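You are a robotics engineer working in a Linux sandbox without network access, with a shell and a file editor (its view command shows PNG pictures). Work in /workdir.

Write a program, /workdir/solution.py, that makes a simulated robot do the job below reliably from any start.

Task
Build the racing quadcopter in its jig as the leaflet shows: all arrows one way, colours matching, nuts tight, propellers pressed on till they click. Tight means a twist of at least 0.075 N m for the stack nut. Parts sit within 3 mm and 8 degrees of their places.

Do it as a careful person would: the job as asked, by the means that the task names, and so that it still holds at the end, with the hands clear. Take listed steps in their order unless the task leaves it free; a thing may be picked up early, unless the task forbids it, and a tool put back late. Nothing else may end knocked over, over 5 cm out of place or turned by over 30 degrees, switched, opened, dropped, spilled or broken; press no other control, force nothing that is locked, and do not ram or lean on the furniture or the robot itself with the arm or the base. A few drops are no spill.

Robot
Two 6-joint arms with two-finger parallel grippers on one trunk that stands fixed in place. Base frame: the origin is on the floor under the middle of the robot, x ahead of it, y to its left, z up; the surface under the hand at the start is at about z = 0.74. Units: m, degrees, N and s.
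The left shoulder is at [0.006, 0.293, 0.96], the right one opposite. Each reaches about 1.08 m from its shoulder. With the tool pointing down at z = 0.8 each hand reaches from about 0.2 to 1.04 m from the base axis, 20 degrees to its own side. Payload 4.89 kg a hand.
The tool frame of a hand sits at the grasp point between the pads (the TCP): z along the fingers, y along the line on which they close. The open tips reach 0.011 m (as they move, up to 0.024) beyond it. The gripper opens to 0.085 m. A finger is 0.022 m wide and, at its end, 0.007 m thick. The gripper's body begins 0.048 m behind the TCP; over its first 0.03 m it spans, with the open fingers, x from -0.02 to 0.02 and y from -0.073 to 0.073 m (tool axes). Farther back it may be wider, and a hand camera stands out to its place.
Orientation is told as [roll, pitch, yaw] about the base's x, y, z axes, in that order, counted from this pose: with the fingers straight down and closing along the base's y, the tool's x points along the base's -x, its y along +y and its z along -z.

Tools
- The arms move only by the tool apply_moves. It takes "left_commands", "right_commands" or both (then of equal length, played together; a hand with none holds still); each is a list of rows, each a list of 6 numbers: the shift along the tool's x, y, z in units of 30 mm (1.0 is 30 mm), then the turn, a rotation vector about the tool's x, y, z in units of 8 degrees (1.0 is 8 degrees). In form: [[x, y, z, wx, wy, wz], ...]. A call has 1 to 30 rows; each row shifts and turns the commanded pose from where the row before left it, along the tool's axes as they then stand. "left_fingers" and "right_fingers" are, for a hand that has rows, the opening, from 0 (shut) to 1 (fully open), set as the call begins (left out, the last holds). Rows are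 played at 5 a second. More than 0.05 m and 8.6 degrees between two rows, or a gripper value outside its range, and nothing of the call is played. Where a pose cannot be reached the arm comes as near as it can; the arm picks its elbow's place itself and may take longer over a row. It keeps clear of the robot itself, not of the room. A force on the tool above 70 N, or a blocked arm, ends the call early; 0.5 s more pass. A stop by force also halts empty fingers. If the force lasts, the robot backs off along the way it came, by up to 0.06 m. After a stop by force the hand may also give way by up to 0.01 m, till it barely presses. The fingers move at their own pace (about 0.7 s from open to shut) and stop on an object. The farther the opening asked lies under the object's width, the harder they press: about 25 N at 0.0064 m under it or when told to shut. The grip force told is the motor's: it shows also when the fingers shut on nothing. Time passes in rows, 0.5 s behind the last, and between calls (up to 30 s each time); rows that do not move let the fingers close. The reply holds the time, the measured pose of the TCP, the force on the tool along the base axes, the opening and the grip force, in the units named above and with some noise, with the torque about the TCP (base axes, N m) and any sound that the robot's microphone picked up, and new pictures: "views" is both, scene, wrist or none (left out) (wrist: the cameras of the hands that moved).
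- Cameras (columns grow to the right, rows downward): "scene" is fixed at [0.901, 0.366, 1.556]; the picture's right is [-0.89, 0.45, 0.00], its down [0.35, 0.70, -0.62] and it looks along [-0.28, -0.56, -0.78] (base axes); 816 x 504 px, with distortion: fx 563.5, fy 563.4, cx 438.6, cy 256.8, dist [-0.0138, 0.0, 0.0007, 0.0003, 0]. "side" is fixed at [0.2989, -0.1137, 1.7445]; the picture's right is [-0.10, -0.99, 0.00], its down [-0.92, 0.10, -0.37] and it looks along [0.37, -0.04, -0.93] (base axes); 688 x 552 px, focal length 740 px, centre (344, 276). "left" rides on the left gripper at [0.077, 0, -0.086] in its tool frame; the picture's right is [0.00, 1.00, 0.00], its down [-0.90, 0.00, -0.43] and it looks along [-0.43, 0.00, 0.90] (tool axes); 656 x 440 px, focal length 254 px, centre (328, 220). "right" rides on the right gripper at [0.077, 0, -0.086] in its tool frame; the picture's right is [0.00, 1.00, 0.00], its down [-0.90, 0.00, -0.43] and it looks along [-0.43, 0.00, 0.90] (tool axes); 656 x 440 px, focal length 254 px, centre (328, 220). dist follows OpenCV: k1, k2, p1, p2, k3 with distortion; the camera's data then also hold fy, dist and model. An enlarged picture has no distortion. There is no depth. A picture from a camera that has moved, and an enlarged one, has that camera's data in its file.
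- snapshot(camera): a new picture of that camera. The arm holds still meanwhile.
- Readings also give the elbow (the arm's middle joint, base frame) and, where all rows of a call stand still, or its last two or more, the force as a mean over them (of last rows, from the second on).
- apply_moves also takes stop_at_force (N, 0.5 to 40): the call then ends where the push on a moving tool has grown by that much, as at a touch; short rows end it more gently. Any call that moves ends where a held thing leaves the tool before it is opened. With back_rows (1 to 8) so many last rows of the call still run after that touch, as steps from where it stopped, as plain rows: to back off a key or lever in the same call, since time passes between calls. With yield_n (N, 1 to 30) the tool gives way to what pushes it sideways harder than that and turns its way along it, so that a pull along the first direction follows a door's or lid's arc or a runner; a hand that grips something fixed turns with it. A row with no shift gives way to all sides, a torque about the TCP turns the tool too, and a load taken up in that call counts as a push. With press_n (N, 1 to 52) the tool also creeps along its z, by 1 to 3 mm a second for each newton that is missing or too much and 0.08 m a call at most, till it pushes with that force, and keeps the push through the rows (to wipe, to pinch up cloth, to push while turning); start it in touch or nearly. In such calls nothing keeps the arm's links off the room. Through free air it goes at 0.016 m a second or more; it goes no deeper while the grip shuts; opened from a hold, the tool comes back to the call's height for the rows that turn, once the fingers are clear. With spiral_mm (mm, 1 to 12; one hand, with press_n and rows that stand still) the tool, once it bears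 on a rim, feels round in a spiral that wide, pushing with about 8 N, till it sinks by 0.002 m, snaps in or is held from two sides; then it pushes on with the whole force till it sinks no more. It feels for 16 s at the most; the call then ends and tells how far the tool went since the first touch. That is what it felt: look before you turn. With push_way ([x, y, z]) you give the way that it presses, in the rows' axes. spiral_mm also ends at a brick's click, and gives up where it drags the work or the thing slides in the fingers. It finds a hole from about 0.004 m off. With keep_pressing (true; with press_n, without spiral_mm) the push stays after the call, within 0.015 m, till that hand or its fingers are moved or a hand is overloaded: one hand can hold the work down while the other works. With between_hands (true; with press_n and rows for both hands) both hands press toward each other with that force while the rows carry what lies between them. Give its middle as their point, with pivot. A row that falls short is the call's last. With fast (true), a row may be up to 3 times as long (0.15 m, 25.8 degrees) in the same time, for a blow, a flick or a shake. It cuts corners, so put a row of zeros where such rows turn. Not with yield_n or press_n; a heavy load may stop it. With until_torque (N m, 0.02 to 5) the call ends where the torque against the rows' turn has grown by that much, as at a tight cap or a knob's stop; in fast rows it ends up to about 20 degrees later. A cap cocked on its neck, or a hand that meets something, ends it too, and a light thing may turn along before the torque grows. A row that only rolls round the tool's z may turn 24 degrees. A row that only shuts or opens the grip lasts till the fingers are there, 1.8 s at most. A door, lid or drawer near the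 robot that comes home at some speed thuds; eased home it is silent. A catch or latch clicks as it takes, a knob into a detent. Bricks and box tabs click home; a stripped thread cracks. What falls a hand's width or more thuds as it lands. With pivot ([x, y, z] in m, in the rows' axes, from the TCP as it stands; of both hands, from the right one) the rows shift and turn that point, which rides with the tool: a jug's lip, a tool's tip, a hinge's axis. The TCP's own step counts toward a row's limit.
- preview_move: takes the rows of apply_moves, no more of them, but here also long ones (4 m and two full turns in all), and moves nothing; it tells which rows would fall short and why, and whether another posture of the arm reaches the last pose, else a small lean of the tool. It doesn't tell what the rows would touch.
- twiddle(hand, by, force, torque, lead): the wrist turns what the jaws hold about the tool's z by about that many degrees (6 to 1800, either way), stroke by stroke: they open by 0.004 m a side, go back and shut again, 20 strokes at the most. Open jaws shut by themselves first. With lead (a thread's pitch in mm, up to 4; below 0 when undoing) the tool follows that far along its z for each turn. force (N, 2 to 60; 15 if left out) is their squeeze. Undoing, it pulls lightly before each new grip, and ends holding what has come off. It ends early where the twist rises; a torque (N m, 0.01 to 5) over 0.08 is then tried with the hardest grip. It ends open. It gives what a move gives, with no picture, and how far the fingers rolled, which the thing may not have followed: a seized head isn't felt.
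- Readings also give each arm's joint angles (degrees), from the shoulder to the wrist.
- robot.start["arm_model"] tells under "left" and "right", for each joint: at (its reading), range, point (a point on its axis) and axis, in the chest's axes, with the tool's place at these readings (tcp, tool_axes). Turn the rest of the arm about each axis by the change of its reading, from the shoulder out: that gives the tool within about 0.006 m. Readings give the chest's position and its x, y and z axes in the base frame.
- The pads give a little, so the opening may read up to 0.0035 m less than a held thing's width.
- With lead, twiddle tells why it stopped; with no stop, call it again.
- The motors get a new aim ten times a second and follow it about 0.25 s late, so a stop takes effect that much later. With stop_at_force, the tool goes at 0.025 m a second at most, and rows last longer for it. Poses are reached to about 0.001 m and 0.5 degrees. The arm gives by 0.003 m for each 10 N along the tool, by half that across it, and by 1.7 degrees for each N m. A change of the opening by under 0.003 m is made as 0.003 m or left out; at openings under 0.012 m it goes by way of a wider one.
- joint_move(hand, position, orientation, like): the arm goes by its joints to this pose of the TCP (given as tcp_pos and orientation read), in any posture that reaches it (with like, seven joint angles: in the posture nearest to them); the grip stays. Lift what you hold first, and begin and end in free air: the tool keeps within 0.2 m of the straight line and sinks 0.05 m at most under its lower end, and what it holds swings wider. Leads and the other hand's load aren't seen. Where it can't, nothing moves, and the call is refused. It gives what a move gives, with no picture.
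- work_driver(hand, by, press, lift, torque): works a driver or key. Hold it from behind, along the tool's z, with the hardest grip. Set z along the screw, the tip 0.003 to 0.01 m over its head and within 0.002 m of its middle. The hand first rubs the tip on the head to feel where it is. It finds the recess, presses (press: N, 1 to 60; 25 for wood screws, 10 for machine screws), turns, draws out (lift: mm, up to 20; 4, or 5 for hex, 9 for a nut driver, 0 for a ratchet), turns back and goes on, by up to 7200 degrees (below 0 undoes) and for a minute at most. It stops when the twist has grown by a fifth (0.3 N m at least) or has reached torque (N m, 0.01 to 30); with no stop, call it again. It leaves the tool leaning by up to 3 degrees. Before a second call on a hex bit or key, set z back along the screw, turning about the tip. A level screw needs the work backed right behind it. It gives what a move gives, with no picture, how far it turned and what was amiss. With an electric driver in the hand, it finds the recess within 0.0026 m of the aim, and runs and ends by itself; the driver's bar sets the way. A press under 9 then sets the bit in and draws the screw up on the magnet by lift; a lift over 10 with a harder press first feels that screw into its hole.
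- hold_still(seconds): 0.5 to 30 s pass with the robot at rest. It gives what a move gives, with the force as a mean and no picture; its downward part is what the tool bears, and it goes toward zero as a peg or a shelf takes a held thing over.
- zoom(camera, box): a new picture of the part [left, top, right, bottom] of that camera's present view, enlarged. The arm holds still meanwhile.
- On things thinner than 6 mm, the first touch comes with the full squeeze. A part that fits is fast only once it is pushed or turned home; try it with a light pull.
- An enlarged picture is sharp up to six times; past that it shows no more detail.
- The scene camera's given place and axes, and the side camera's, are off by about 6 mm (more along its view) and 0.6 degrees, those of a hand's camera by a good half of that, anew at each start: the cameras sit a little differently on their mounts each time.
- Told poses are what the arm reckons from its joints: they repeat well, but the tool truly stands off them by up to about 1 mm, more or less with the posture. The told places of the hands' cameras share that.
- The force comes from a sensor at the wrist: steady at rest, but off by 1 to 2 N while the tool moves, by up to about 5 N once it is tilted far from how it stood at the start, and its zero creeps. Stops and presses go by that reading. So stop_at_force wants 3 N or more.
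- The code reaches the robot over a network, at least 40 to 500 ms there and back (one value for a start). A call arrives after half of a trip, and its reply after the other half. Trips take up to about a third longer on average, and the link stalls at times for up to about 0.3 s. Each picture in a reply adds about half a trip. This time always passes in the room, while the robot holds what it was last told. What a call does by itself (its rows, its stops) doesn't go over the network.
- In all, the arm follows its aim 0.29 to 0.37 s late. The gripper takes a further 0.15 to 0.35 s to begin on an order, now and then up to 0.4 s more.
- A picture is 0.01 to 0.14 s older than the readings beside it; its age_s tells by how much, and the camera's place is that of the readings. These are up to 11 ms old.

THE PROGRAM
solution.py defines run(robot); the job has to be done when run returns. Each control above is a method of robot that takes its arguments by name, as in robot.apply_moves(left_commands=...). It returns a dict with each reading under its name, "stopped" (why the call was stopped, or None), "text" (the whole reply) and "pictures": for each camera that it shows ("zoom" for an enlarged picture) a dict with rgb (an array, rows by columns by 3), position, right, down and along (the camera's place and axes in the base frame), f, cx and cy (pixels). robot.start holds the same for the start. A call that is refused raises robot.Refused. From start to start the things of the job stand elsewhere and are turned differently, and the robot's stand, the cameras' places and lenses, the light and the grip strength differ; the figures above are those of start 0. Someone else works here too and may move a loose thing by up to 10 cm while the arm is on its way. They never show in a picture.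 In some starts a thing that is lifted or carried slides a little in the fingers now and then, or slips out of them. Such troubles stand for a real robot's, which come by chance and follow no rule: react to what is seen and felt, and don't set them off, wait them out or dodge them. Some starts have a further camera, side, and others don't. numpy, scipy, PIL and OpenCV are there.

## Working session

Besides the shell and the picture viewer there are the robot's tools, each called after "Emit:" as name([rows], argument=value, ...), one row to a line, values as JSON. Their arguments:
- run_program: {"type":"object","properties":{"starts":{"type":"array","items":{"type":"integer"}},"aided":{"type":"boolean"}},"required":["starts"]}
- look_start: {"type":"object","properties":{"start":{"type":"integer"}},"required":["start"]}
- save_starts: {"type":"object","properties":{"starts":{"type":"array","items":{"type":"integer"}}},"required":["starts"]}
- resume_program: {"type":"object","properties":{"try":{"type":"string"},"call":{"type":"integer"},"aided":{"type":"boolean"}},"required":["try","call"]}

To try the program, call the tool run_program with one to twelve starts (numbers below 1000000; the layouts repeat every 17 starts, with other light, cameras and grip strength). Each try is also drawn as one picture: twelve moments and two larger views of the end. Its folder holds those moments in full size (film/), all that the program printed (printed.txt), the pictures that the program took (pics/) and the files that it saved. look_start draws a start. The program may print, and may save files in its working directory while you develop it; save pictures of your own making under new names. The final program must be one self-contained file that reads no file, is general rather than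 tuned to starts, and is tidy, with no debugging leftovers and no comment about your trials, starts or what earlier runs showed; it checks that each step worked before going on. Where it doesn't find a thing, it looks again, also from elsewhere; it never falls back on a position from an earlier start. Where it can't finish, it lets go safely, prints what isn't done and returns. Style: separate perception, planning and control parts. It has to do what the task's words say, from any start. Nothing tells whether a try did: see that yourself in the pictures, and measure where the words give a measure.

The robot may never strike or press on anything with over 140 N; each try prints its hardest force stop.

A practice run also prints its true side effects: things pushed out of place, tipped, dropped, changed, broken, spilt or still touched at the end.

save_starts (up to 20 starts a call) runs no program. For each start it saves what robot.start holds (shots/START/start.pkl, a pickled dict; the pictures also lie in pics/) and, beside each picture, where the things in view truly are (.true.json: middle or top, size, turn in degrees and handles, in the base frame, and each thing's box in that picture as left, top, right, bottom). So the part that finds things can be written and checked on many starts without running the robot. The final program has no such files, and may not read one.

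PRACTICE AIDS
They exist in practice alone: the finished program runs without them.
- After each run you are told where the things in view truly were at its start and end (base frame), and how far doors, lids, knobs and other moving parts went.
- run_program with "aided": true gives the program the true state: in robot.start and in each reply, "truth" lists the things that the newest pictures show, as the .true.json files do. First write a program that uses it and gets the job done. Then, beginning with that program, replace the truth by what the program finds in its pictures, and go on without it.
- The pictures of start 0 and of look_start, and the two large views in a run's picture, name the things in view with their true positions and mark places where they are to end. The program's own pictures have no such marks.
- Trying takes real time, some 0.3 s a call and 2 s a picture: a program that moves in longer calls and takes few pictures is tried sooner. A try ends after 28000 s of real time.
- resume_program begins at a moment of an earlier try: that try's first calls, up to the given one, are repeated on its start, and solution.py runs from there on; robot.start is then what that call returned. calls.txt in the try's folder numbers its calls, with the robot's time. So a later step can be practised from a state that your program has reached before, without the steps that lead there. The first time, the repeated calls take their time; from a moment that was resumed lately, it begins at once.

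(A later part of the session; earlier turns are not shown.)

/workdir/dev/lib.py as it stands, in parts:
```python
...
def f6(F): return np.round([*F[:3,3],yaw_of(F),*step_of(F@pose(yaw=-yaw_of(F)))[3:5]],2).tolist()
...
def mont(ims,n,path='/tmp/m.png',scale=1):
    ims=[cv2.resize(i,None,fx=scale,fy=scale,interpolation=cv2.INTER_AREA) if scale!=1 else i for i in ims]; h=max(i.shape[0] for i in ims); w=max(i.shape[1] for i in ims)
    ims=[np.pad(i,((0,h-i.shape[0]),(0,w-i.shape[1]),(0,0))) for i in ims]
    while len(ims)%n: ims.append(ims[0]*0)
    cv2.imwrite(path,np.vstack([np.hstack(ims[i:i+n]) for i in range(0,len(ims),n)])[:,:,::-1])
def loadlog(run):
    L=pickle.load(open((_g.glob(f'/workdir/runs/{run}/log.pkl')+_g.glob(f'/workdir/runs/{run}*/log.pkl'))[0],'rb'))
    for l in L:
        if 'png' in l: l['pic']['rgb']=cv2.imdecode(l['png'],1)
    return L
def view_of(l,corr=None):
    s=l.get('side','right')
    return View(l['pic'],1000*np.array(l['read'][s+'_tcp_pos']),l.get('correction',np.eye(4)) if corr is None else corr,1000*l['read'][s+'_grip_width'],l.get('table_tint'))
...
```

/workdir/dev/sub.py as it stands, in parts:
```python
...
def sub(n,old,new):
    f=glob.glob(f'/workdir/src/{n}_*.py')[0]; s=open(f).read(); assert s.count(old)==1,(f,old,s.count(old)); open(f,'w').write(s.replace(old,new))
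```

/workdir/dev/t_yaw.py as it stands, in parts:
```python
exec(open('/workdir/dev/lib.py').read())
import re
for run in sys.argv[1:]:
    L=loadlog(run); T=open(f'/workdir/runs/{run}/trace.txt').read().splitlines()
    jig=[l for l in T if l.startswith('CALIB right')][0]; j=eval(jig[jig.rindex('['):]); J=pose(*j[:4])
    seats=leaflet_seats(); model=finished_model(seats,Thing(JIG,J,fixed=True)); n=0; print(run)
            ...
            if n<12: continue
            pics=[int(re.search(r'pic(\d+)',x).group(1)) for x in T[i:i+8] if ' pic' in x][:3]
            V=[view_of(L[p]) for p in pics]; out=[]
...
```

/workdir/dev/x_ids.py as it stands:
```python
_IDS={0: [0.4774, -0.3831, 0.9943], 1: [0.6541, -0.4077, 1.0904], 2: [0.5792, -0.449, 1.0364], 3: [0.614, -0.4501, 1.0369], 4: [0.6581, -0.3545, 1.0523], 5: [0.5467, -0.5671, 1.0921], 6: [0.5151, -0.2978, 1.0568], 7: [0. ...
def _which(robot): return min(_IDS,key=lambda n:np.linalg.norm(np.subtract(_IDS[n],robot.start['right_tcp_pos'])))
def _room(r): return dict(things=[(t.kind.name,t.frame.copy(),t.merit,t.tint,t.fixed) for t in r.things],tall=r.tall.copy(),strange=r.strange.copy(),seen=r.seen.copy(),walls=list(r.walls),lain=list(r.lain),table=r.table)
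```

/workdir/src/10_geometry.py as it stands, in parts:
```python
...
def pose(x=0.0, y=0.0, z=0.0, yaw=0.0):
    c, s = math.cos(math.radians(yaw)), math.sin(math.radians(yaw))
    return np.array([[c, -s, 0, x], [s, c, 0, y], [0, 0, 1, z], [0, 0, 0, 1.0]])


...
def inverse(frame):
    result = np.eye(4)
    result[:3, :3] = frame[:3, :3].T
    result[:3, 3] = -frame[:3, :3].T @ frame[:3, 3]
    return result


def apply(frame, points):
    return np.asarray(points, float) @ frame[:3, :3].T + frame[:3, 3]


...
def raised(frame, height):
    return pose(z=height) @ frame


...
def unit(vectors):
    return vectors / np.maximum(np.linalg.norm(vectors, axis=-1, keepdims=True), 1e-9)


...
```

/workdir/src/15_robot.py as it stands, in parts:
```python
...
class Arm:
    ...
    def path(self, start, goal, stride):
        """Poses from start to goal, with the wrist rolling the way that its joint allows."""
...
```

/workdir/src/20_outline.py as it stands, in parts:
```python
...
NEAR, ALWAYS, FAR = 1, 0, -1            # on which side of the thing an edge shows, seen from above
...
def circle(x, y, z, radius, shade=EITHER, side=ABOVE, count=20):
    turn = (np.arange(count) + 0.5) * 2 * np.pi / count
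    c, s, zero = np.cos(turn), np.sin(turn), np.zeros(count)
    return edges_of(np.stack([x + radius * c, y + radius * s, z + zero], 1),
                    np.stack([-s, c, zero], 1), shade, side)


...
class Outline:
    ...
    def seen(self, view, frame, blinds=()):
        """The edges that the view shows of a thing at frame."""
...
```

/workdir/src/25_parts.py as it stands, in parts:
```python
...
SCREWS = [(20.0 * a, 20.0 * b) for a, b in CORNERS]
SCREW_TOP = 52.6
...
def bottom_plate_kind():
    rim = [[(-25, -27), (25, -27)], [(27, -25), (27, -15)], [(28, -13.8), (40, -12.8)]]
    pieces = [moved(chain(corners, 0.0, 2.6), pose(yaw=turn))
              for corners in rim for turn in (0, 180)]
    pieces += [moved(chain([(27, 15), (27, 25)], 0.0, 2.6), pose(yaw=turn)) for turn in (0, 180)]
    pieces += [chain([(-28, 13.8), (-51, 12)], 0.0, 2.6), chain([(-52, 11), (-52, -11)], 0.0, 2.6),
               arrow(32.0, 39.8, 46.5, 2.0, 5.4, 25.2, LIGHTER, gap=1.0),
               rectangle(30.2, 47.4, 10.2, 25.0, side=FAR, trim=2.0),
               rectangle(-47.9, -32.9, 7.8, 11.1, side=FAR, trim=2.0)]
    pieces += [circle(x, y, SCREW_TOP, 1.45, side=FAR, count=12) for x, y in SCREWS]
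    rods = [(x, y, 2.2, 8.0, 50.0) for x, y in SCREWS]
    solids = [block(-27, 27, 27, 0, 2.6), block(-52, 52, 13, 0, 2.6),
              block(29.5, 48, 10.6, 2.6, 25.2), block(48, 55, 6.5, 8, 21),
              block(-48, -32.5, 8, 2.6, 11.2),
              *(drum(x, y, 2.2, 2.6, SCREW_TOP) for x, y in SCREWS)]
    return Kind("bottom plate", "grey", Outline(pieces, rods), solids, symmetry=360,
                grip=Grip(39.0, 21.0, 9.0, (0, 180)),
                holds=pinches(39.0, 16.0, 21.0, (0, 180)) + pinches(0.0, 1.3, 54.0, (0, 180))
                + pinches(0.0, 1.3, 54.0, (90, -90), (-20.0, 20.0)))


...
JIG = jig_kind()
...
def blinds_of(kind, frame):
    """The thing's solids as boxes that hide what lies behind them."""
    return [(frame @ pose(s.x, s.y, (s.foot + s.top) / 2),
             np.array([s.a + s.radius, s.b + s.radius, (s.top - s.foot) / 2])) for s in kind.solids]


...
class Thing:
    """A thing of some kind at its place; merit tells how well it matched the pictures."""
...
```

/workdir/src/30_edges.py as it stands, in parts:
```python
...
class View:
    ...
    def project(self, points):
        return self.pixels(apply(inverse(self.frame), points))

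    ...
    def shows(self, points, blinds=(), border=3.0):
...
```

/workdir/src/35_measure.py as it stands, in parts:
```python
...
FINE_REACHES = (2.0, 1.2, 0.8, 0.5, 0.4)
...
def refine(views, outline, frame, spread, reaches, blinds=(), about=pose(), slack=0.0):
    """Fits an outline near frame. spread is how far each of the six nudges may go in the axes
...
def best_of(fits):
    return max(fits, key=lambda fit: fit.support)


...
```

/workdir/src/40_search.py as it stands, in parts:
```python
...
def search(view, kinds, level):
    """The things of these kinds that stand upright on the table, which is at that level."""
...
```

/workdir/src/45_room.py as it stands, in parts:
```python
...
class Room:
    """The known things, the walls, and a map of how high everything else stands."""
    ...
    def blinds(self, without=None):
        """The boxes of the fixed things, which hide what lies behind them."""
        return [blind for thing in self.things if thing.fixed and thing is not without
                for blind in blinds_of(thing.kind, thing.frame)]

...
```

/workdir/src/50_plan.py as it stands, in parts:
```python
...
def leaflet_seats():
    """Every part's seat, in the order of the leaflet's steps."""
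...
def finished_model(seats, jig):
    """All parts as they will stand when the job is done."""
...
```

```bash
cd /workdir && cat > dev/t_target.py <<'E'
"""extract the TARGET pictures of the runs into /tmp/targets.pkl"""
exec(open('/workdir/dev/lib.py').read())
import re,ast,os
seats=leaflet_seats(); out=[]
for d in sorted(_g.glob('/workdir/runs/02[5-9]_*')+_g.glob('/workdir/runs/03*_*')):
    if not os.path.exists(d+'/log.pkl'): continue
    T=open(d+'/trace.txt').read().splitlines()
    L=pickle.load(open(d+'/log.pkl','rb'))
    jig=None;pic=None;n=0;held=None
    for i,l in enumerate(T):
        m=re.search(r' pic(\d+) ',l)
        if m: pic=int(m[1])
        if l.startswith('CALIB right'):
            v=ast.literal_eval(l[l.rindex('['):]); jig=pose(*v[:4])
        if l.startswith('TARGET'):
            hk=re.match(r'HELD (.*?) \[',T[i-1])[1]
            m=re.match(r'TARGET (.*?) (\[.*\]) share ([\d.]+) sup (-?\d+)',l)
            dep=next((x for x in T[i+1:i+14] if x.startswith(('DEPTH','HELD','SLIP'))),'')
            dz=ast.literal_eval(dep[dep.index('['):])[2] if dep.startswith('DEPTH') else None
            # which seat: the nearest of that kind to the hand
            e=L[pic]; hp=1000*np.array(e['read']['right_tcp_pos'])
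            model=finished_model(seats,Thing(JIG,jig))
            k=min((k for k,s in enumerate(seats) if s.kind.name==hk),key=lambda k:np.hypot(*(apply(model[k].frame,[seats[k].kind.grip.x,0,0])-hp)[:2]))
            e=dict(e); e['read']={a:e['read'][a] for a in ('right_tcp_pos','right_grip_width')}
            out.append(dict(run=d.split('/')[-1],line=i,pic=pic,seat=k,jig=jig,entry=e,change=ast.literal_eval(m[2]),share=float(m[3]),sup=int(m[4]),dz=dz))
pickle.dump(out,open('/tmp/targets.pkl','wb')); print(len(out))
E
python3 dev/t_target.py
```

```text
255
```

```bash
cd /workdir && cat > /tmp/b.py <<'E'
exec(open('/workdir/dev/lib.py').read())
T=pickle.load(open('/tmp/targets.pkl','rb')); seats=leaflet_seats()
def setup(t):
    e=dict(t['entry']); e['pic']=dict(e['pic']); e['pic']['rgb']=cv2.imdecode(e['png'],1); v=view_of(e)
    jig=Thing(JIG,t['jig'],fixed=True); model=finished_model(seats,jig); k=t['seat']; s=seats[k]
    carrier=jig if s.carrier is None else model[s.carrier]
    room=Room(740.); room.things=[jig]+model[:k]
    H=raised(model[k].frame,s.entry+max(14.,.22*s.kind.reach))
    return v,carrier,s,room.blinds(carrier)+blinds_of(s.kind,H)
if __name__=='__main__':
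  import collections
  last={}
  for t in T:
    if t['seat']==0 or t['seat']>16: continue
    v,c,s,bl=setup(t); ab=pose(*s.frame[:3,3])
    if t['run']=='029_start60' and t['line']>230: continue
    fits=[refine([v],c.kind.outline,c.frame@pose(dx,dy),[1,1,.3,0,0,.7],FINE_REACHES,bl,ab) for dx in (-2,0,2) for dy in (-2,0,2)]
    b=best_of(fits)
    one=refine([v],c.kind.outline,c.frame,[2,2,.3,0,0,1],(4,3)+FINE_REACHES,bl,ab)
    scr=apply(inverse(b.frame)@one.frame,[(x,y,SCREW_TOP) for x,y in SCREWS])-[(x,y,SCREW_TOP) for x,y in SCREWS]
    d=np.linalg.norm(scr[:,:2],axis=1).max()
    flag=b.share-t['share']>0.06 or d>0.3
    t['best']=b
    if flag: print(t['run'],t['pic'],'seat',t['seat'],'run',t['share'],t['sup'],'dz',t['dz'],'| best %.2f %d'%(b.share,b.support),f6(inverse(c.frame)@b.frame)[:4],'| wide %.2f %d d=%.2f'%(one.share,one.support,d))
E
time python3 /tmp/b.py | head -50
```

```text
025_start21 69 seat 1 run 0.68 51 dz 0.54 | best 0.67 44 [0.18, -0.25, 0.0, 0.64] | wide 0.92 196 d=1.40
025_start21 76 seat 2 run 0.91 185 dz 0.49 | best 0.90 180 [0.14, 0.44, 0.08, 1.07] | wide 0.84 140 d=0.86
025_start21 126 seat 3 run 0.92 180 dz 0.33 | best 0.91 176 [0.69, -0.05, 0.05, 0.39] | wide 0.93 185 d=0.35
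025_start21 168 seat 7 run 0.77 84 dz -0.47 | best 0.77 79 [-0.37, 0.33, -0.01, 0.94] | wide 0.72 54 d=0.98
025_start21 214 seat 11 run 0.74 17 dz -0.89 | best 0.77 16 [0.82, 1.17, 0.0, 0.05] | wide 0.70 12 d=1.47
025_start21 229 seat 12 run 0.82 66 dz 4.31 | best 0.79 58 [-0.47, -0.07, 0.34, 0.75] | wide 0.72 38 d=0.64
025_start21 236 seat 13 run 0.73 20 dz 4.52 | best 0.68 12 [0.62, -0.58, 0.13, 0.09] | wide 0.68 12 d=0.31
025_start22 151 seat 5 run 0.68 11 dz 0.5 | best 0.70 13 [0.88, -0.14, 0.04, 0.1] | wide 0.65 7 d=0.97
025_start22 165 seat 7 run 0.74 64 dz -0.44 | best 0.73 60 [-0.62, 0.59, -0.1, 0.2] | wide 0.66 31 d=0.46
025_start22 193 seat 11 run 0.65 6 dz -0.71 | best 0.69 11 [-1.16, 0.15, 0.0, -0.0] | wide 0.62 2 d=0.87
025_start22 212 seat 13 run 0.56 -5 dz 4.46 | best 0.75 18 [0.17, -0.17, -0.16, 0.17] | wide 0.75 18 d=0.11
025_start22 231 seat 15 run 0.72 27 dz 4.48 | best 0.86 62 [-0.32, -0.17, -0.05, 0.21] | wide 0.85 61 d=0.02
025_start23 92 seat 4 run 0.85 133 dz 0.69 | best 0.84 128 [0.2, 0.58, -0.0, 0.17] | wide 0.84 127 d=1.11
025_start23 121 seat 7 run 0.67 36 dz -0.47 | best 0.69 42 [-0.63, 0.07, 0.34, -0.09] | wide 0.62 12 d=1.21
025_start23 154 seat 10 run 0.74 17 dz -0.66 | best 0.73 19 [-3.08, 2.3, 0.0, 0.11] | wide 0.74 19 d=3.46
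025_start23 163 seat 11 run 0.54 -13 dz -1.28 | best 0.70 20 [-0.0, -0.01, 0.06, 0.57] | wide 0.49 -24 d=0.88
027_start43 118 seat 7 run 0.65 24 dz -0.26 | best 0.66 27 [0.02, -0.78, -0.0, 0.17] | wide 0.67 32 d=0.74
027_start43 146 seat 11 run 0.57 -3 dz -0.9 | best 0.74 22 [2.35, 1.15, -0.0, 0.08] | wide 0.61 1 d=2.60
027_start43 153 seat 12 run 0.73 40 dz 4.27 | best 0.75 42 [-0.74, 0.74, -0.26, -0.3] | wide 0.71 32 d=0.32
027_start43 160 seat 13 run 0.6 0 dz 4.24 | best 0.62 2 [0.67, 0.12, 0.1, 0.35] | wide 0.60 0 d=0.86
027_start44 81 seat 5 run 0.69 14 dz 0.24 | best 0.69 13 [0.6, -0.63, 0.01, 0.17] | wide 0.67 12 d=0.69
027_start44 95 seat 7 run 0.72 59 dz -1.01 | best 0.76 72 [0.01, -0.4, 0.01, 0.36] | wide 0.67 30 d=1.03
027_start44 127 seat 11 run 0.64 5 dz -1.09 | best 0.76 20 [1.71, -0.08, -0.0, 0.08] | wide 0.74 17 d=0.85
027_start44 141 seat 13 run 0.53 -7 dz 4.5 | best 0.68 9 [0.16, -0.24, -0.16, -0.52] | wide 0.67 8 d=0.73
027_start44 148 seat 14 run 0.75 13 dz 4.2 | best 0.85 21 [-0.32, -0.68, 0.03, 0.45] | wide 0.85 21 d=0.15
027_start44 164 seat 16 run 0.88 86 dz 0.84 | best 0.70 29 [-0.31, -1.32, -0.03, -0.3] | wide 0.58 -6 d=0.47
027_start46 91 seat 7 run 0.71 55 dz -0.74 | best 0.71 55 [0.35, 0.25, 0.49, -0.04] | wide 0.66 29 d=1.02
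027_start46 114 seat 10 run 0.73 38 dz -0.79 | best 0.73 37 [-0.08, 0.37, 0.27, -0.33] | wide 0.71 29 d=0.61
027_start46 121 seat 11 run 0.75 20 dz -1.17 | best 0.81 25 [0.08, -0.44, -0.0, -0.07] | wide 0.72 13 d=0.86
027_start46 135 seat 13 run 0.72 21 dz 3.89 | best 0.77 28 [0.6, -0.24, 0.06, 0.57] | wide 0.68 12 d=0.65
027_start46 142 seat 14 run 0.69 6 dz 4.23 | best 0.81 13 [-0.71, 0.63, 0.05, -0.11] | wide 0.73 8 d=0.24
027_start46 156 seat 16 run 0.85 72 dz 0.13 | best 0.74 37 [-0.74, 0.27, -0.1, -0.34] | wide 0.84 69 d=1.92
027_start52 91 seat 5 run 0.64 5 dz -0.27 | best 0.73 17 [-0.41, 0.41, 0.0, -0.06] | wide 0.71 13 d=0.11
027_start52 105 seat 7 run 0.66 32 dz -1.06 | best 0.68 34 [-0.16, -0.64, -0.07, -0.14] | wide 0.64 19 d=2.04
027_start52 133 seat 11 run 0.69 12 dz -0.93 | best 0.81 22 [1.8, 0.37, 0.03, 0.03] | wide 0.74 17 d=1.52
027_start52 154 seat 14 run 0.83 23 dz 4.38 | best 0.85 24 [-0.99, 1.05, 0.09, -0.29] | wide 0.82 21 d=0.52
027_start52 168 seat 16 run 0.86 78 dz 0.27 | best 0.73 39 [-0.75, -0.87, -0.12, -0.74] | wide 0.62 5 d=0.47
028_start42 85 seat 5 run 0.75 23 dz 0.33 | best 0.78 32 [0.33, -0.03, -0.0, 0.02] | wide 0.74 23 d=1.00
028_start42 120 seat 10 run 0.78 53 dz -0.79 | best 0.76 47 [0.02, 0.42, 0.29, -0.29] | wide 0.74 39 d=0.32
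028_start42 127 seat 11 run 0.74 20 dz -1.1 | best 0.80 28 [-0.29, 0.02, 0.0, -0.0] | wide 0.80 28 d=0.02
028_start42 134 seat 12 run 0.76 14 dz 4.7 | best 0.80 17 [-0.09, 0.42, 0.06, 0.66] | wide 0.71 10 d=0.90
028_start42 141 seat 13 run 0.63 4 dz 4.4 | best 0.73 13 [0.07, -1.05, -0.01, 0.32] | wide 0.68 7 d=0.63
028_start42 155 seat 15 run 0.53 -17 dz 4.31 | best 0.78 36 [0.03, -0.47, 0.01, -1.11] | wide 0.77 32 d=0.01
028_start42 162 seat 16 run 0.87 80 dz 1.21 | best 0.64 12 [-0.05, -1.45, 0.01, -0.4] | wide 0.52 -23 d=0.77
028_start48 70 seat 4 run 0.77 89 dz -0.0 | best 0.91 154 [-0.99, -0.6, 0.0, 0.27] | wide 0.92 157 d=0.03
028_start48 93 seat 7 run 0.67 38 dz -0.75 | best 0.77 92 [0.07, 0.38, 0.04, 0.57] | wide 0.75 82 d=0.11
028_start48 100 seat 8 run 0.73 65 dz -0.55 | best 0.76 78 [-0.53, 0.38, 0.35, -0.11] | wide 0.77 81 d=0.33
028_start48 123 seat 11 run 0.8 27 dz -1.1 | best 0.76 17 [0.16, -0.15, -0.0, 0.0] | wide 0.76 17 d=0.91
028_start48 151 seat 15 run 0.74 32 dz 4.48 | best 0.82 52 [-0.45, -0.6, -0.0, 0.17] | wide 0.82 52 d=0.01
028_start49 65 seat 1 run 0.87 176 dz 1.24 | best 0.90 196 [-0.57, 0.78, 0.2, 0.14] | wide 0.87 176 d=0.48
real	0m47.814s
user	0m47.457s
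sys	0m0.558s
```

```bash
cd /workdir && cat > /tmp/c.py <<'E'
exec(open('/tmp/b.py').read().split("if __name__")[0])
def show(t,fits,k=3,half=(110,90)):
    v,c,s,bl=setup(t)
    im=cv2.resize(gam(v.rgb,.65),None,fx=k,fy=k,interpolation=cv2.INTER_CUBIC)
    for F,col in fits:
        e=c.kind.outline.seen(v,F,bl)
        for u in v.project(apply(F,e.points)): cv2.circle(im,tuple(int(x) for x in (u+.5)*k),1,col,-1)
    return im
if __name__=='__main__':
  ims=[]
  for run,pic in (('029_start60',54),('027_start44',81),('027_start52',105),('027_start43',146),('028_start42',141),('025_start23',154)):
    t=next(t for t in T if t['run']==run and t['pic']==pic)
    v,c,s,bl=setup(t); ab=pose(*s.frame[:3,3])
    fits=[refine([v],c.kind.outline,c.frame@pose(dx,dy),[1,1,.3,0,0,.7],FINE_REACHES,bl,ab) for dx in (-2,-1,0,1,2) for dy in (-2,-1,0,1,2)]
    b=best_of(fits); print(run,sorted({(f.support,*np.round((inverse(c.frame)@f.frame@ab)[:2,3]-ab[:2,3],1).tolist()) for f in fits})[::-1][:5])
    ims.append(show(t,[(b.frame,(0,255,0))],k=1.5))
  mont(ims,2)
E
python3 /tmp/c.py
```

```text
029_start60 [(197, 1.5, 1.5), (192, 1.5, 1.5), (189, 1.5, 1.5), (187, 1.5, 1.5), (184, 1.5, 1.5)]
027_start44 [(20, 1.1, 0.0), (15, -0.0, -0.4), (14, -0.0, -0.4), (13, 0.6, -0.6), (12, 0.0, -0.4)]
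027_start52 [(43, -0.0, -0.5), (34, -0.2, -0.7), (32, 0.1, 0.4), (30, -0.0, -0.5), (26, 0.2, 0.5)]
027_start43 [(22, 2.4, 1.2), (4, -0.7, -0.8), (3, 2.1, -1.8), (3, -0.7, -0.7), (2, -0.8, 0.3)]
028_start42 [(13, 0.2, -1.2), (7, 0.3, -0.6), (-1, 0.3, -0.6), (-1, -0.7, -0.1), (-2, -0.6, -0.3)]
025_start23 [(19, -3.1, 2.3), (18, -0.2, 0.4), (17, -0.2, 0.4), (15, -0.2, 0.4), (14, 0.5, 0.2)]
```

View /tmp/m.png

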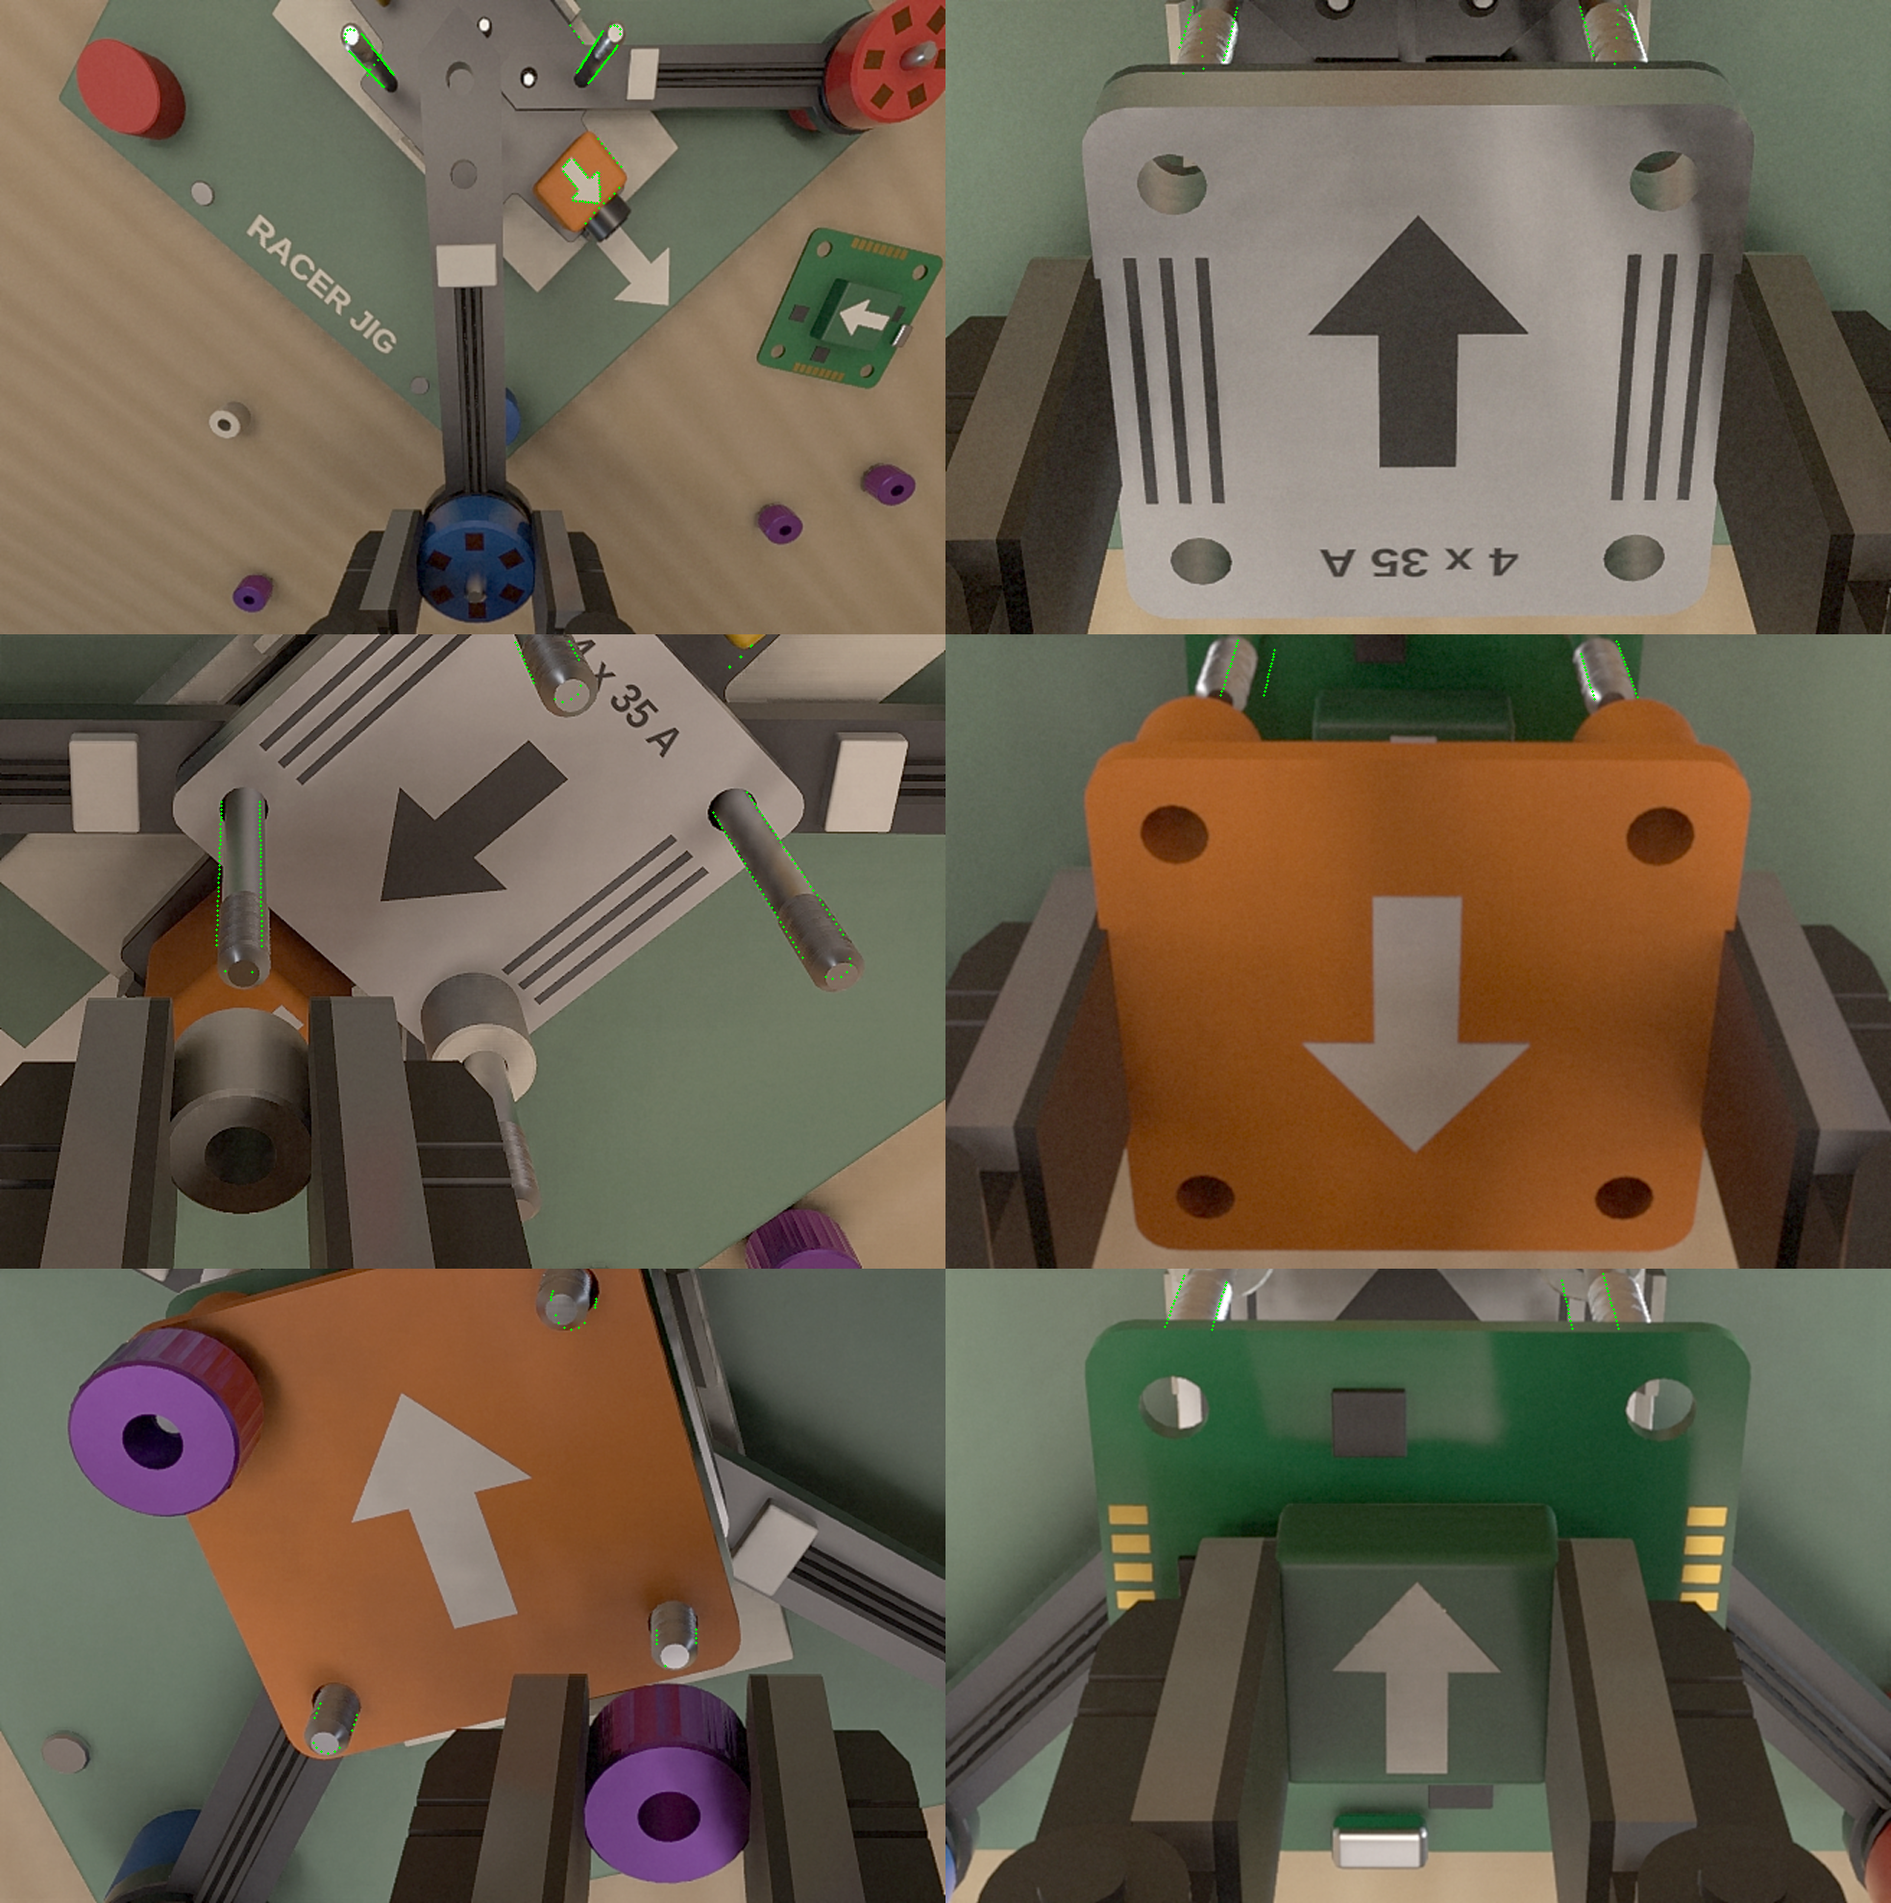

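```bash
cd /workdir && python3 - <<'E'
import glob,re,ast,collections
c=collections.Counter(); bad=[]
for f in sorted(glob.glob('runs/0[12]*_start*/trace.txt')):
    if '029_start60' in f: continue
    T=open(f).read().splitlines()
    for i,l in enumerate(T):
        m=re.match(r'DEPTH (.*?) (\[.*\])',l)
        if m:
            v=ast.literal_eval(m[2]); k=m[1].replace('red ','').replace('blue ','')
            c[k]+=1
            if v[2]>(5.6 if 'nut' in k else 2.5): bad.append((f[5:16],i,k,v[2]))
print(c); print(*bad[:40],sep='\n')
E
sed -n 1,23p src/50_plan.py; sed -n 56,172p src/50_plan.py
```

```text
# ======================================================================================
# Planning: the leaflet's steps, and where a hand looks, grasps and travels
# ======================================================================================

GRASP_GAP, RELEASE_GAP = 8.0, 6.0       # how much wider than a part the fingers open
WALL_GAP = 20.0
TRAVEL_MARGIN, TRAVEL_HEIGHT = 9.0, 36.0
FREE_VIEW = 9.0                         # the angle from the fingers' way that they hide least
# Ways to take a part that lies awkwardly: how poor each is, the hand's lean, and its offset.
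GRASP_VARIANTS = sorted(
    (abs(lean) / 20.0 + np.abs(offset) @ [0.08, 0.3, 0.2], lean, offset)
    for lean in (0, 10, -10, 20, -20, 30, -30, 40, -40)
    for offset in ((0, 0, 0), (6, 0, 0), (-6, 0, 0), (0, 2.5, 1.5), (0, -2.5, 1.5), (0, 0, 3)))

# A part's place, in the axes of the thing that carries it (an index into the seats, or None for
# the jig). Its underside has to come down from the height entry to get there.
Seat = namedtuple("Seat", "kind carrier frame entry")
# The hand's pose in a part's axes, and the turn about the upright at which the part is put down.
Grasp = namedtuple("Grasp", "frame turn")
# The arm that moves a loose part, its hand's pose in the part's axes, and the part's new pose.
Shift = namedtuple("Shift", "arm frame spot")


    """How well the hand fits in at this pose: the room to its sides (mm), or zero."""
    if not arm.reaches(frame, 12.0):
        return 0.0
    points = body_points(arm, frame, opening)
    if room.wall_gap(points) < WALL_GAP:
        return 0.0
    return next((margin for margin in (6.0, 4.0, 2.5, 1.2)
                 if room.headroom(points, margin, without) > 0.3), 0.0)


def route(room, arm, start, goal, points):
    """Poses from start to goal that lift the points, in the hand's axes, over what is between."""
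    frames = [start, *arm.path(start, goal, 30.0)]
    lowest = []
    for frame in frames:
        body = np.concatenate([apply(frame, points), arm.links(frame)])
        lowest.append(frame[2, 3] + max(TRAVEL_MARGIN - room.headroom(body, TRAVEL_MARGIN),
                                        room.table + TRAVEL_HEIGHT - body[:, 2].min()))
    return [raised(frame, max(0.0, max(lowest[max(index - 1, 0):index + 2]) - frame[2, 3]))
            for index, frame in enumerate(frames)]


def eye_pose(eye, target, yaw):
    """The hand's pose with its camera at eye and the target in the free part of its picture."""
    ahead, _, down = apply(inverse(pose(*eye, yaw)), target)
    lean = FREE_VIEW - math.degrees(math.atan2(ahead, -down))
    return pose(*eye, yaw) @ leaning(lean) @ pose(*-CAMERA[:3, 3])


def is_open(room, arm, frame):
    """Whether the arm reaches this pose and has plenty of room there."""
    points = body_points(arm, frame, FULL_OPENING)
    return arm.reaches(frame, 12.0) and room.wall_gap(points) > 2 * WALL_GAP \
        and room.headroom(points, 24.0) > 24.0


def viewpoint(room, arm, target, offset):
    """A pose with the camera looking at the target from as near the offset as there is room for."""
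    eye = np.add(target, offset)
    home = np.array([520.0, 0.6 * arm.base[1], room.table + 450.0])
    frames = (eye_pose(eye + share * (home - eye), target, 0.0) for share in np.linspace(0, 1, 21))
    return next((frame for frame in frames if is_open(room, arm, frame)),
                eye_pose(home, target, 0.0))


def grasp_frame(grip, turn, lean=0.0, offset=(0.0, 0.0, 0.0)):
    height = max(grip.height, 11.0 * abs(math.sin(math.radians(lean))) + 1.0)
    return pose(grip.x, 0.0, height, turn) @ pose(*offset) @ leaning(lean) \
        @ pose(z=tip_depth(grip.width))


def plan_fitting(room, arm, thing, spot, place):
    """The best upright grasp with which a part can be taken from a spot and fitted, or None."""
    grip, symmetry = thing.kind.grip, thing.kind.symmetry
    takes, puts = {}, {}
    for turn in grip.turns:
        take, put = spot @ grasp_frame(grip, turn), place @ grasp_frame(grip, turn)
        view_distance = apart(put @ CAMERA, place)
        if view_distance < 135.0:
            takes[turn] = (spacing(room, arm, take, grip.width + GRASP_GAP, thing), arm.roll(take))
            puts[turn] = (spacing(room, arm, put, grip.width + RELEASE_GAP, thing), arm.roll(put),
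                          view_distance)
    options = [(math.log(takes[a][0] * puts[b][0]) - puts[b][2] / 150.0
                - (abs(takes[a][1] - puts[b][1]) + abs(puts[b][1])) / 600.0, a, b)
               for a in takes for b in puts
               if takes[a][0] and puts[b][0] and (not symmetry or (a - b) % symmetry == 0)]
    if not options:
        return None
    _, a, b = max(options)
    return Grasp(grasp_frame(grip, a), b - a)


def open_places(room, arm, near):
    """Places on the bare table within the arm's easy reach, the nearest to a point first."""
    clear = shrunk(room.seen & ~room.strange, 45) & room.among_things()
    places = room.places[::6, ::6][clear[::6, ::6]]
    for x, y in sorted(places, key=lambda place: np.hypot(*(place - near[:2]))):
        upright = pose(x, y, room.table + 30.0)
        if arm.spare(upright) > 30.0 and room.wall_gap(arm.links(upright)) > 2 * WALL_GAP:
            yield x, y


def free_spots(room, arm, thing):
    """Poses on the table at which a part would have room all round."""
    for x, y in open_places(room, arm, thing.middle):
        for turn in (0, 45, -45, 90, -90) if thing.kind.symmetry else (0,):
            spot = pose(x, y, room.table, yaw_of(thing.frame) + turn) @ pose(-thing.kind.grip.x)
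            if room.headroom(apply(spot, thing.kind.surface.points[:300]), 22.0, thing) > -0.5:
                yield spot


def any_grasps(room, arms, thing):
    """The ways to take a part at all, the best first: each an arm and its hand's pose."""
    grip = thing.kind.grip
    grasps = []
    for cost, lean, offset in GRASP_VARIANTS:
        if grasps and cost - math.log(6.0) > min(grasp[0] for grasp in grasps) + 0.3:
            break
        for arm in arms:
            for turn in grip.turns:
                frame = grasp_frame(grip, turn, lean, offset)
                room_there = spacing(room, arm, thing.frame @ frame, grip.width + GRASP_GAP, thing)
                if room_there:
                    grasps.append((cost + (arm is not arms[0]) * 0.6 - math.log(room_there)
                                   + abs(arm.roll(thing.frame @ frame)) / 400.0, arm, frame))
    return [grasp[1:] for grasp in sorted(grasps, key=lambda grasp: grasp[0])]


def plan_shift(room, fitter, thing, grasps, place):
    """How to move a part, by one of the grasps, to a spot from which the fitter can fit it."""
    opening = thing.kind.grip.width + GRASP_GAP
    for spot in free_spots(room, fitter, thing) if grasps else ():
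        if plan_fitting(room, fitter, thing, spot, place):
            for arm, frame in grasps[:6]:
                if spacing(room, arm, spot @ frame, opening, thing) >= 4.0:
                    return Shift(arm, frame, spot)
    return NoneTraceback (most recent call last):
  File "<stdin>", line 9, in <module>
    return _convert(node_or_string)
    return _convert_signed_num(node)
    return _convert_num(node)
    _raise_malformed_node(node)
    ~~~~~~~~~~~~~~~~~~~~~^^^^^^
    raise ValueError(msg + f': {node!r}')
ValueError: malformed node or string on line 1: <ast.Subscript object at 0x7fed9caa6510>
```

```bash
cd /workdir && python3 - <<'E'
import glob,re,ast,collections
c=collections.Counter(); bad=[]
for f in sorted(glob.glob('runs/0[12]*_start*/trace.txt')):
    if '029_start60' in f: continue
    T=open(f).read().splitlines()
    for i,l in enumerate(T):
        m=re.match(r'DEPTH (.*?) (\[[^\]]*\])',l)
        if m:
            v=ast.literal_eval(m[2]); k=m[1].replace('red ','').replace('blue ','')
            c[k]+=1
            if v[2]>(5.6 if 'nut' in k else 2.5): bad.append((f[5:16],i,k,v[2]))
print(c); print(*bad[:40],sep='\n')
E
```

```text
Counter({'motor arm': 88, 'spacer sleeve': 83, 'propeller': 77, 'stack nut': 74, 'bottom plate': 26, 'speed controller': 21, 'top plate': 20, 'flight controller': 19})
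('012_start0/', 126, 'top plate', 7.15)
('014_start0/', 121, 'top plate', 3.31)
('021_start11', 498, 'propeller', 6.36)
('021_start2/', 567, 'propeller', 5.7)
('021_start2/', 637, 'propeller', 5.81)
('021_start2/', 647, 'propeller', 5.77)
('021_start2/', 655, 'propeller', 5.9)
('021_start2/', 665, 'propeller', 5.82)
('022_start11', 98, 'bottom plate', 7.76)
('022_start11', 108, 'bottom plate', 7.6)
('022_start11', 116, 'bottom plate', 7.55)
('022_start11', 123, 'bottom plate', 7.66)
('023_start13', 387, 'speed controller', 4.33)
```

```bash
cd /workdir && cat > /tmp/d.py <<'E'
exec(open('/tmp/b.py').read().split("if __name__")[0])
ims=[]
for t in [t for t in T if t['seat']==6][:12]:
    v,c,s,bl=setup(t); ab=pose(*s.frame[:3,3])
    b=best_of(refine([v],c.kind.outline,c.frame@pose(dx,dy),[1,1,.3,0,0,.7],FINE_REACHES,bl,ab) for dx in (-1,0,1) for dy in (-1,0,1))
    eye=apply(inverse(b.frame),v.frame[:3,3]); got=0
    for x,y in SCREWS:
        if v.shows(apply(b.frame,[(x,y,z) for z in (22,35,52)]),bl).all() and got<2:
            dy,dx=unit(np.array([eye[0]-x,y-eye[1]]))
            U,Z=np.meshgrid(np.arange(-4,4,.05),np.arange(58,14,-.05))
            uv=v.project(apply(b.frame,np.stack([x+dx*U,y+dy*U,Z],-1))).astype('f4')
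            im=gam(cv2.remap(v.rgb,uv,None,cv2.INTER_CUBIC),.7)
            for r in (-2.2,2.2): im[::6,int((r+4)/.05)]=(0,255,0)
            for z in range(15,58,5): im[int((58-z)/.05),:12]=(255,255,0)
            ims.append(im); got+=1
mont(ims[:12],12)
E
python3 /tmp/d.py
```

```text
(no output)
```

View /tmp/m.png

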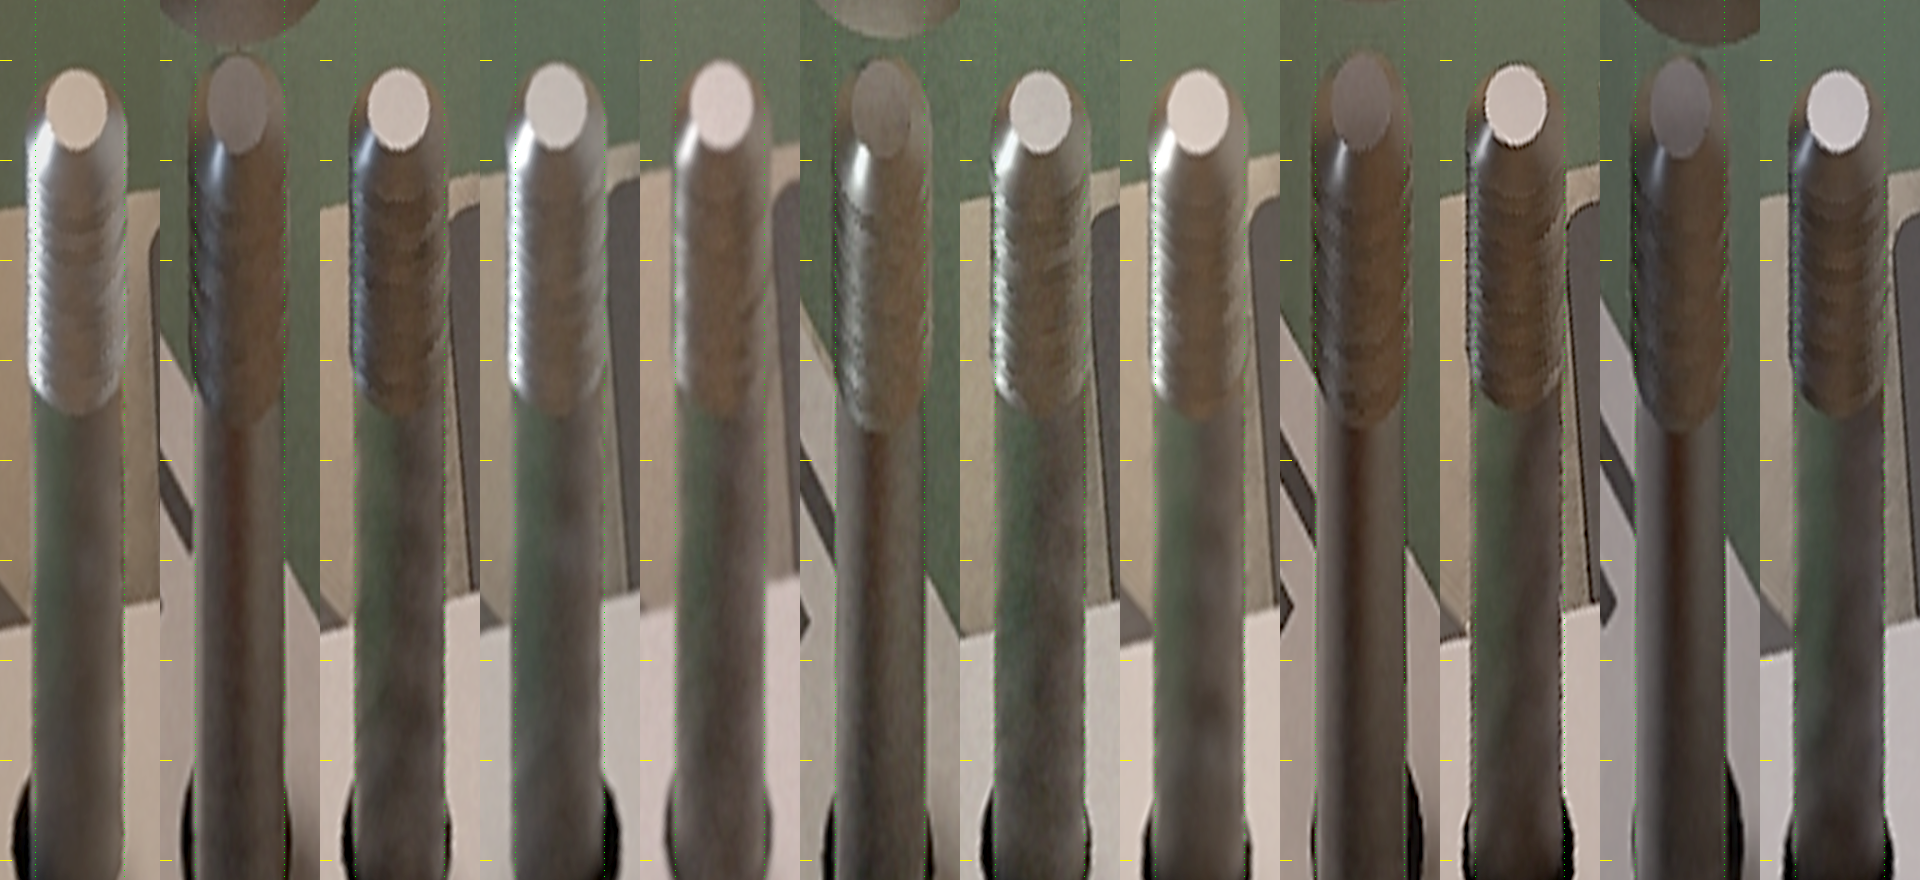

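```bash
cd /workdir && cp -r src bak/src_029 && cat dev/sub.py && python3 - <<'E'
exec(open('dev/sub.py').read())
sub(25,"""    pieces += [circle(x, y, SCREW_TOP, 1.45, side=FAR, count=12) for x, y in SCREWS]
    rods = [(x, y, 2.2, 8.0, 50.0) for x, y in SCREWS]
""","""    pieces += [circle(x, y, SCREW_TOP, 1.52, count=16) for x, y in SCREWS]
    rods = [(x, y, *rod) for x, y in SCREWS for rod in ((2.25, 8.0, 40.0), (2.43, 40.5, 51.0))]
""")
E
cat > /tmp/e.py <<'E'
exec(open('/tmp/b.py').read().split("if __name__")[0])
import collections
R=collections.defaultdict(list)
for t in T:
    if t['seat']==0 or t['seat']>15: continue
    if t['run']=='029_start60' and t['line']>230: continue
    v,c,s,bl=setup(t); ab=pose(*s.frame[:3,3])
    fits=[refine([v],c.kind.outline,c.frame@pose(dx,dy),[1.5,1.5,.3,0,0,.7],FINE_REACHES,bl,ab) for dx in (-1.6,0,1.6) for dy in (-1.6,0,1.6)]
    b=best_of(fits); at=lambda f:(inverse(c.frame)@f.frame@ab)[:2,3]-ab[:2,3]
    others=[f.support for f in fits if np.hypot(*(at(f)-at(b)))>0.5]
    R[s.kind.name.replace('red ','').replace('blue ','')].append((t['share'],b.share,b.support,max(others,default=-99),np.hypot(*at(b)),len(others)))
for k,r in R.items():
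    r=np.array(r); print(k,len(r),'old share',np.percentile(r[:,0],[0,10,50]),'new',np.percentile(r[:,1],[0,10,50]),'sup',np.percentile(r[:,2],[0,10,50]),'margin',np.percentile(r[:,2]-r[:,3],[0,10,50]),'off',np.percentile(r[:,4],[50,90,100]),'astray',np.percentile(r[:,5],[50,90,100]))
E
time python3 /tmp/e.py
```

```text
import glob
def sub(n,old,new):
    f=glob.glob(f'/workdir/src/{n}_*.py')[0]; s=open(f).read(); assert s.count(old)==1,(f,old,s.count(old)); open(f,'w').write(s.replace(old,new))
motor arm 52 old share [0.63 0.8  0.89] new [0.82 0.89 0.93] sup [132.  177.1 211.5] margin [  4.   87.2 153.5] off [0.71 1.07 2.23] astray [5.  6.9 8. ]
speed controller 12 old share [0.62 0.62 0.68] new [0.74 0.75 0.79] sup [24.  26.1 33. ] margin [10.  14.1 27.5] off [0.46 0.66 0.84] astray [6.  6.9 7. ]
spacer sleeve 48 old share [0.65 0.71 0.77] new [0.79 0.89 0.93] sup [106.  181.5 211. ] margin [ 56.  142.6 291.5] off [0.45 0.73 0.99] astray [3.  4.3 6. ]
flight controller 12 old share [0.63 0.65 0.73] new [0.75 0.75 0.78] sup [22. 48. 53.] margin [ 3.   5.1 15. ] off [0.51 0.75 0.84] astray [6.5 7.9 8. ]
top plate 12 old share [0.54 0.56 0.71] new [0.74 0.74 0.8 ] sup [19.  20.1 31. ] margin [ 5.   5.3 27.5] off [0.46 0.7  1.97] astray [4.5 5.  8. ]
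stack nut 48 old share [0.53 0.65 0.76] new [0.67 0.82 0.86] sup [12.  21.7 55.5] margin [13.  30.7 77.5] off [0.64 1.03 1.54] astray [3.5 5.3 8. ]
real	0m41.377s
user	0m41.206s
sys	0m0.368s
```

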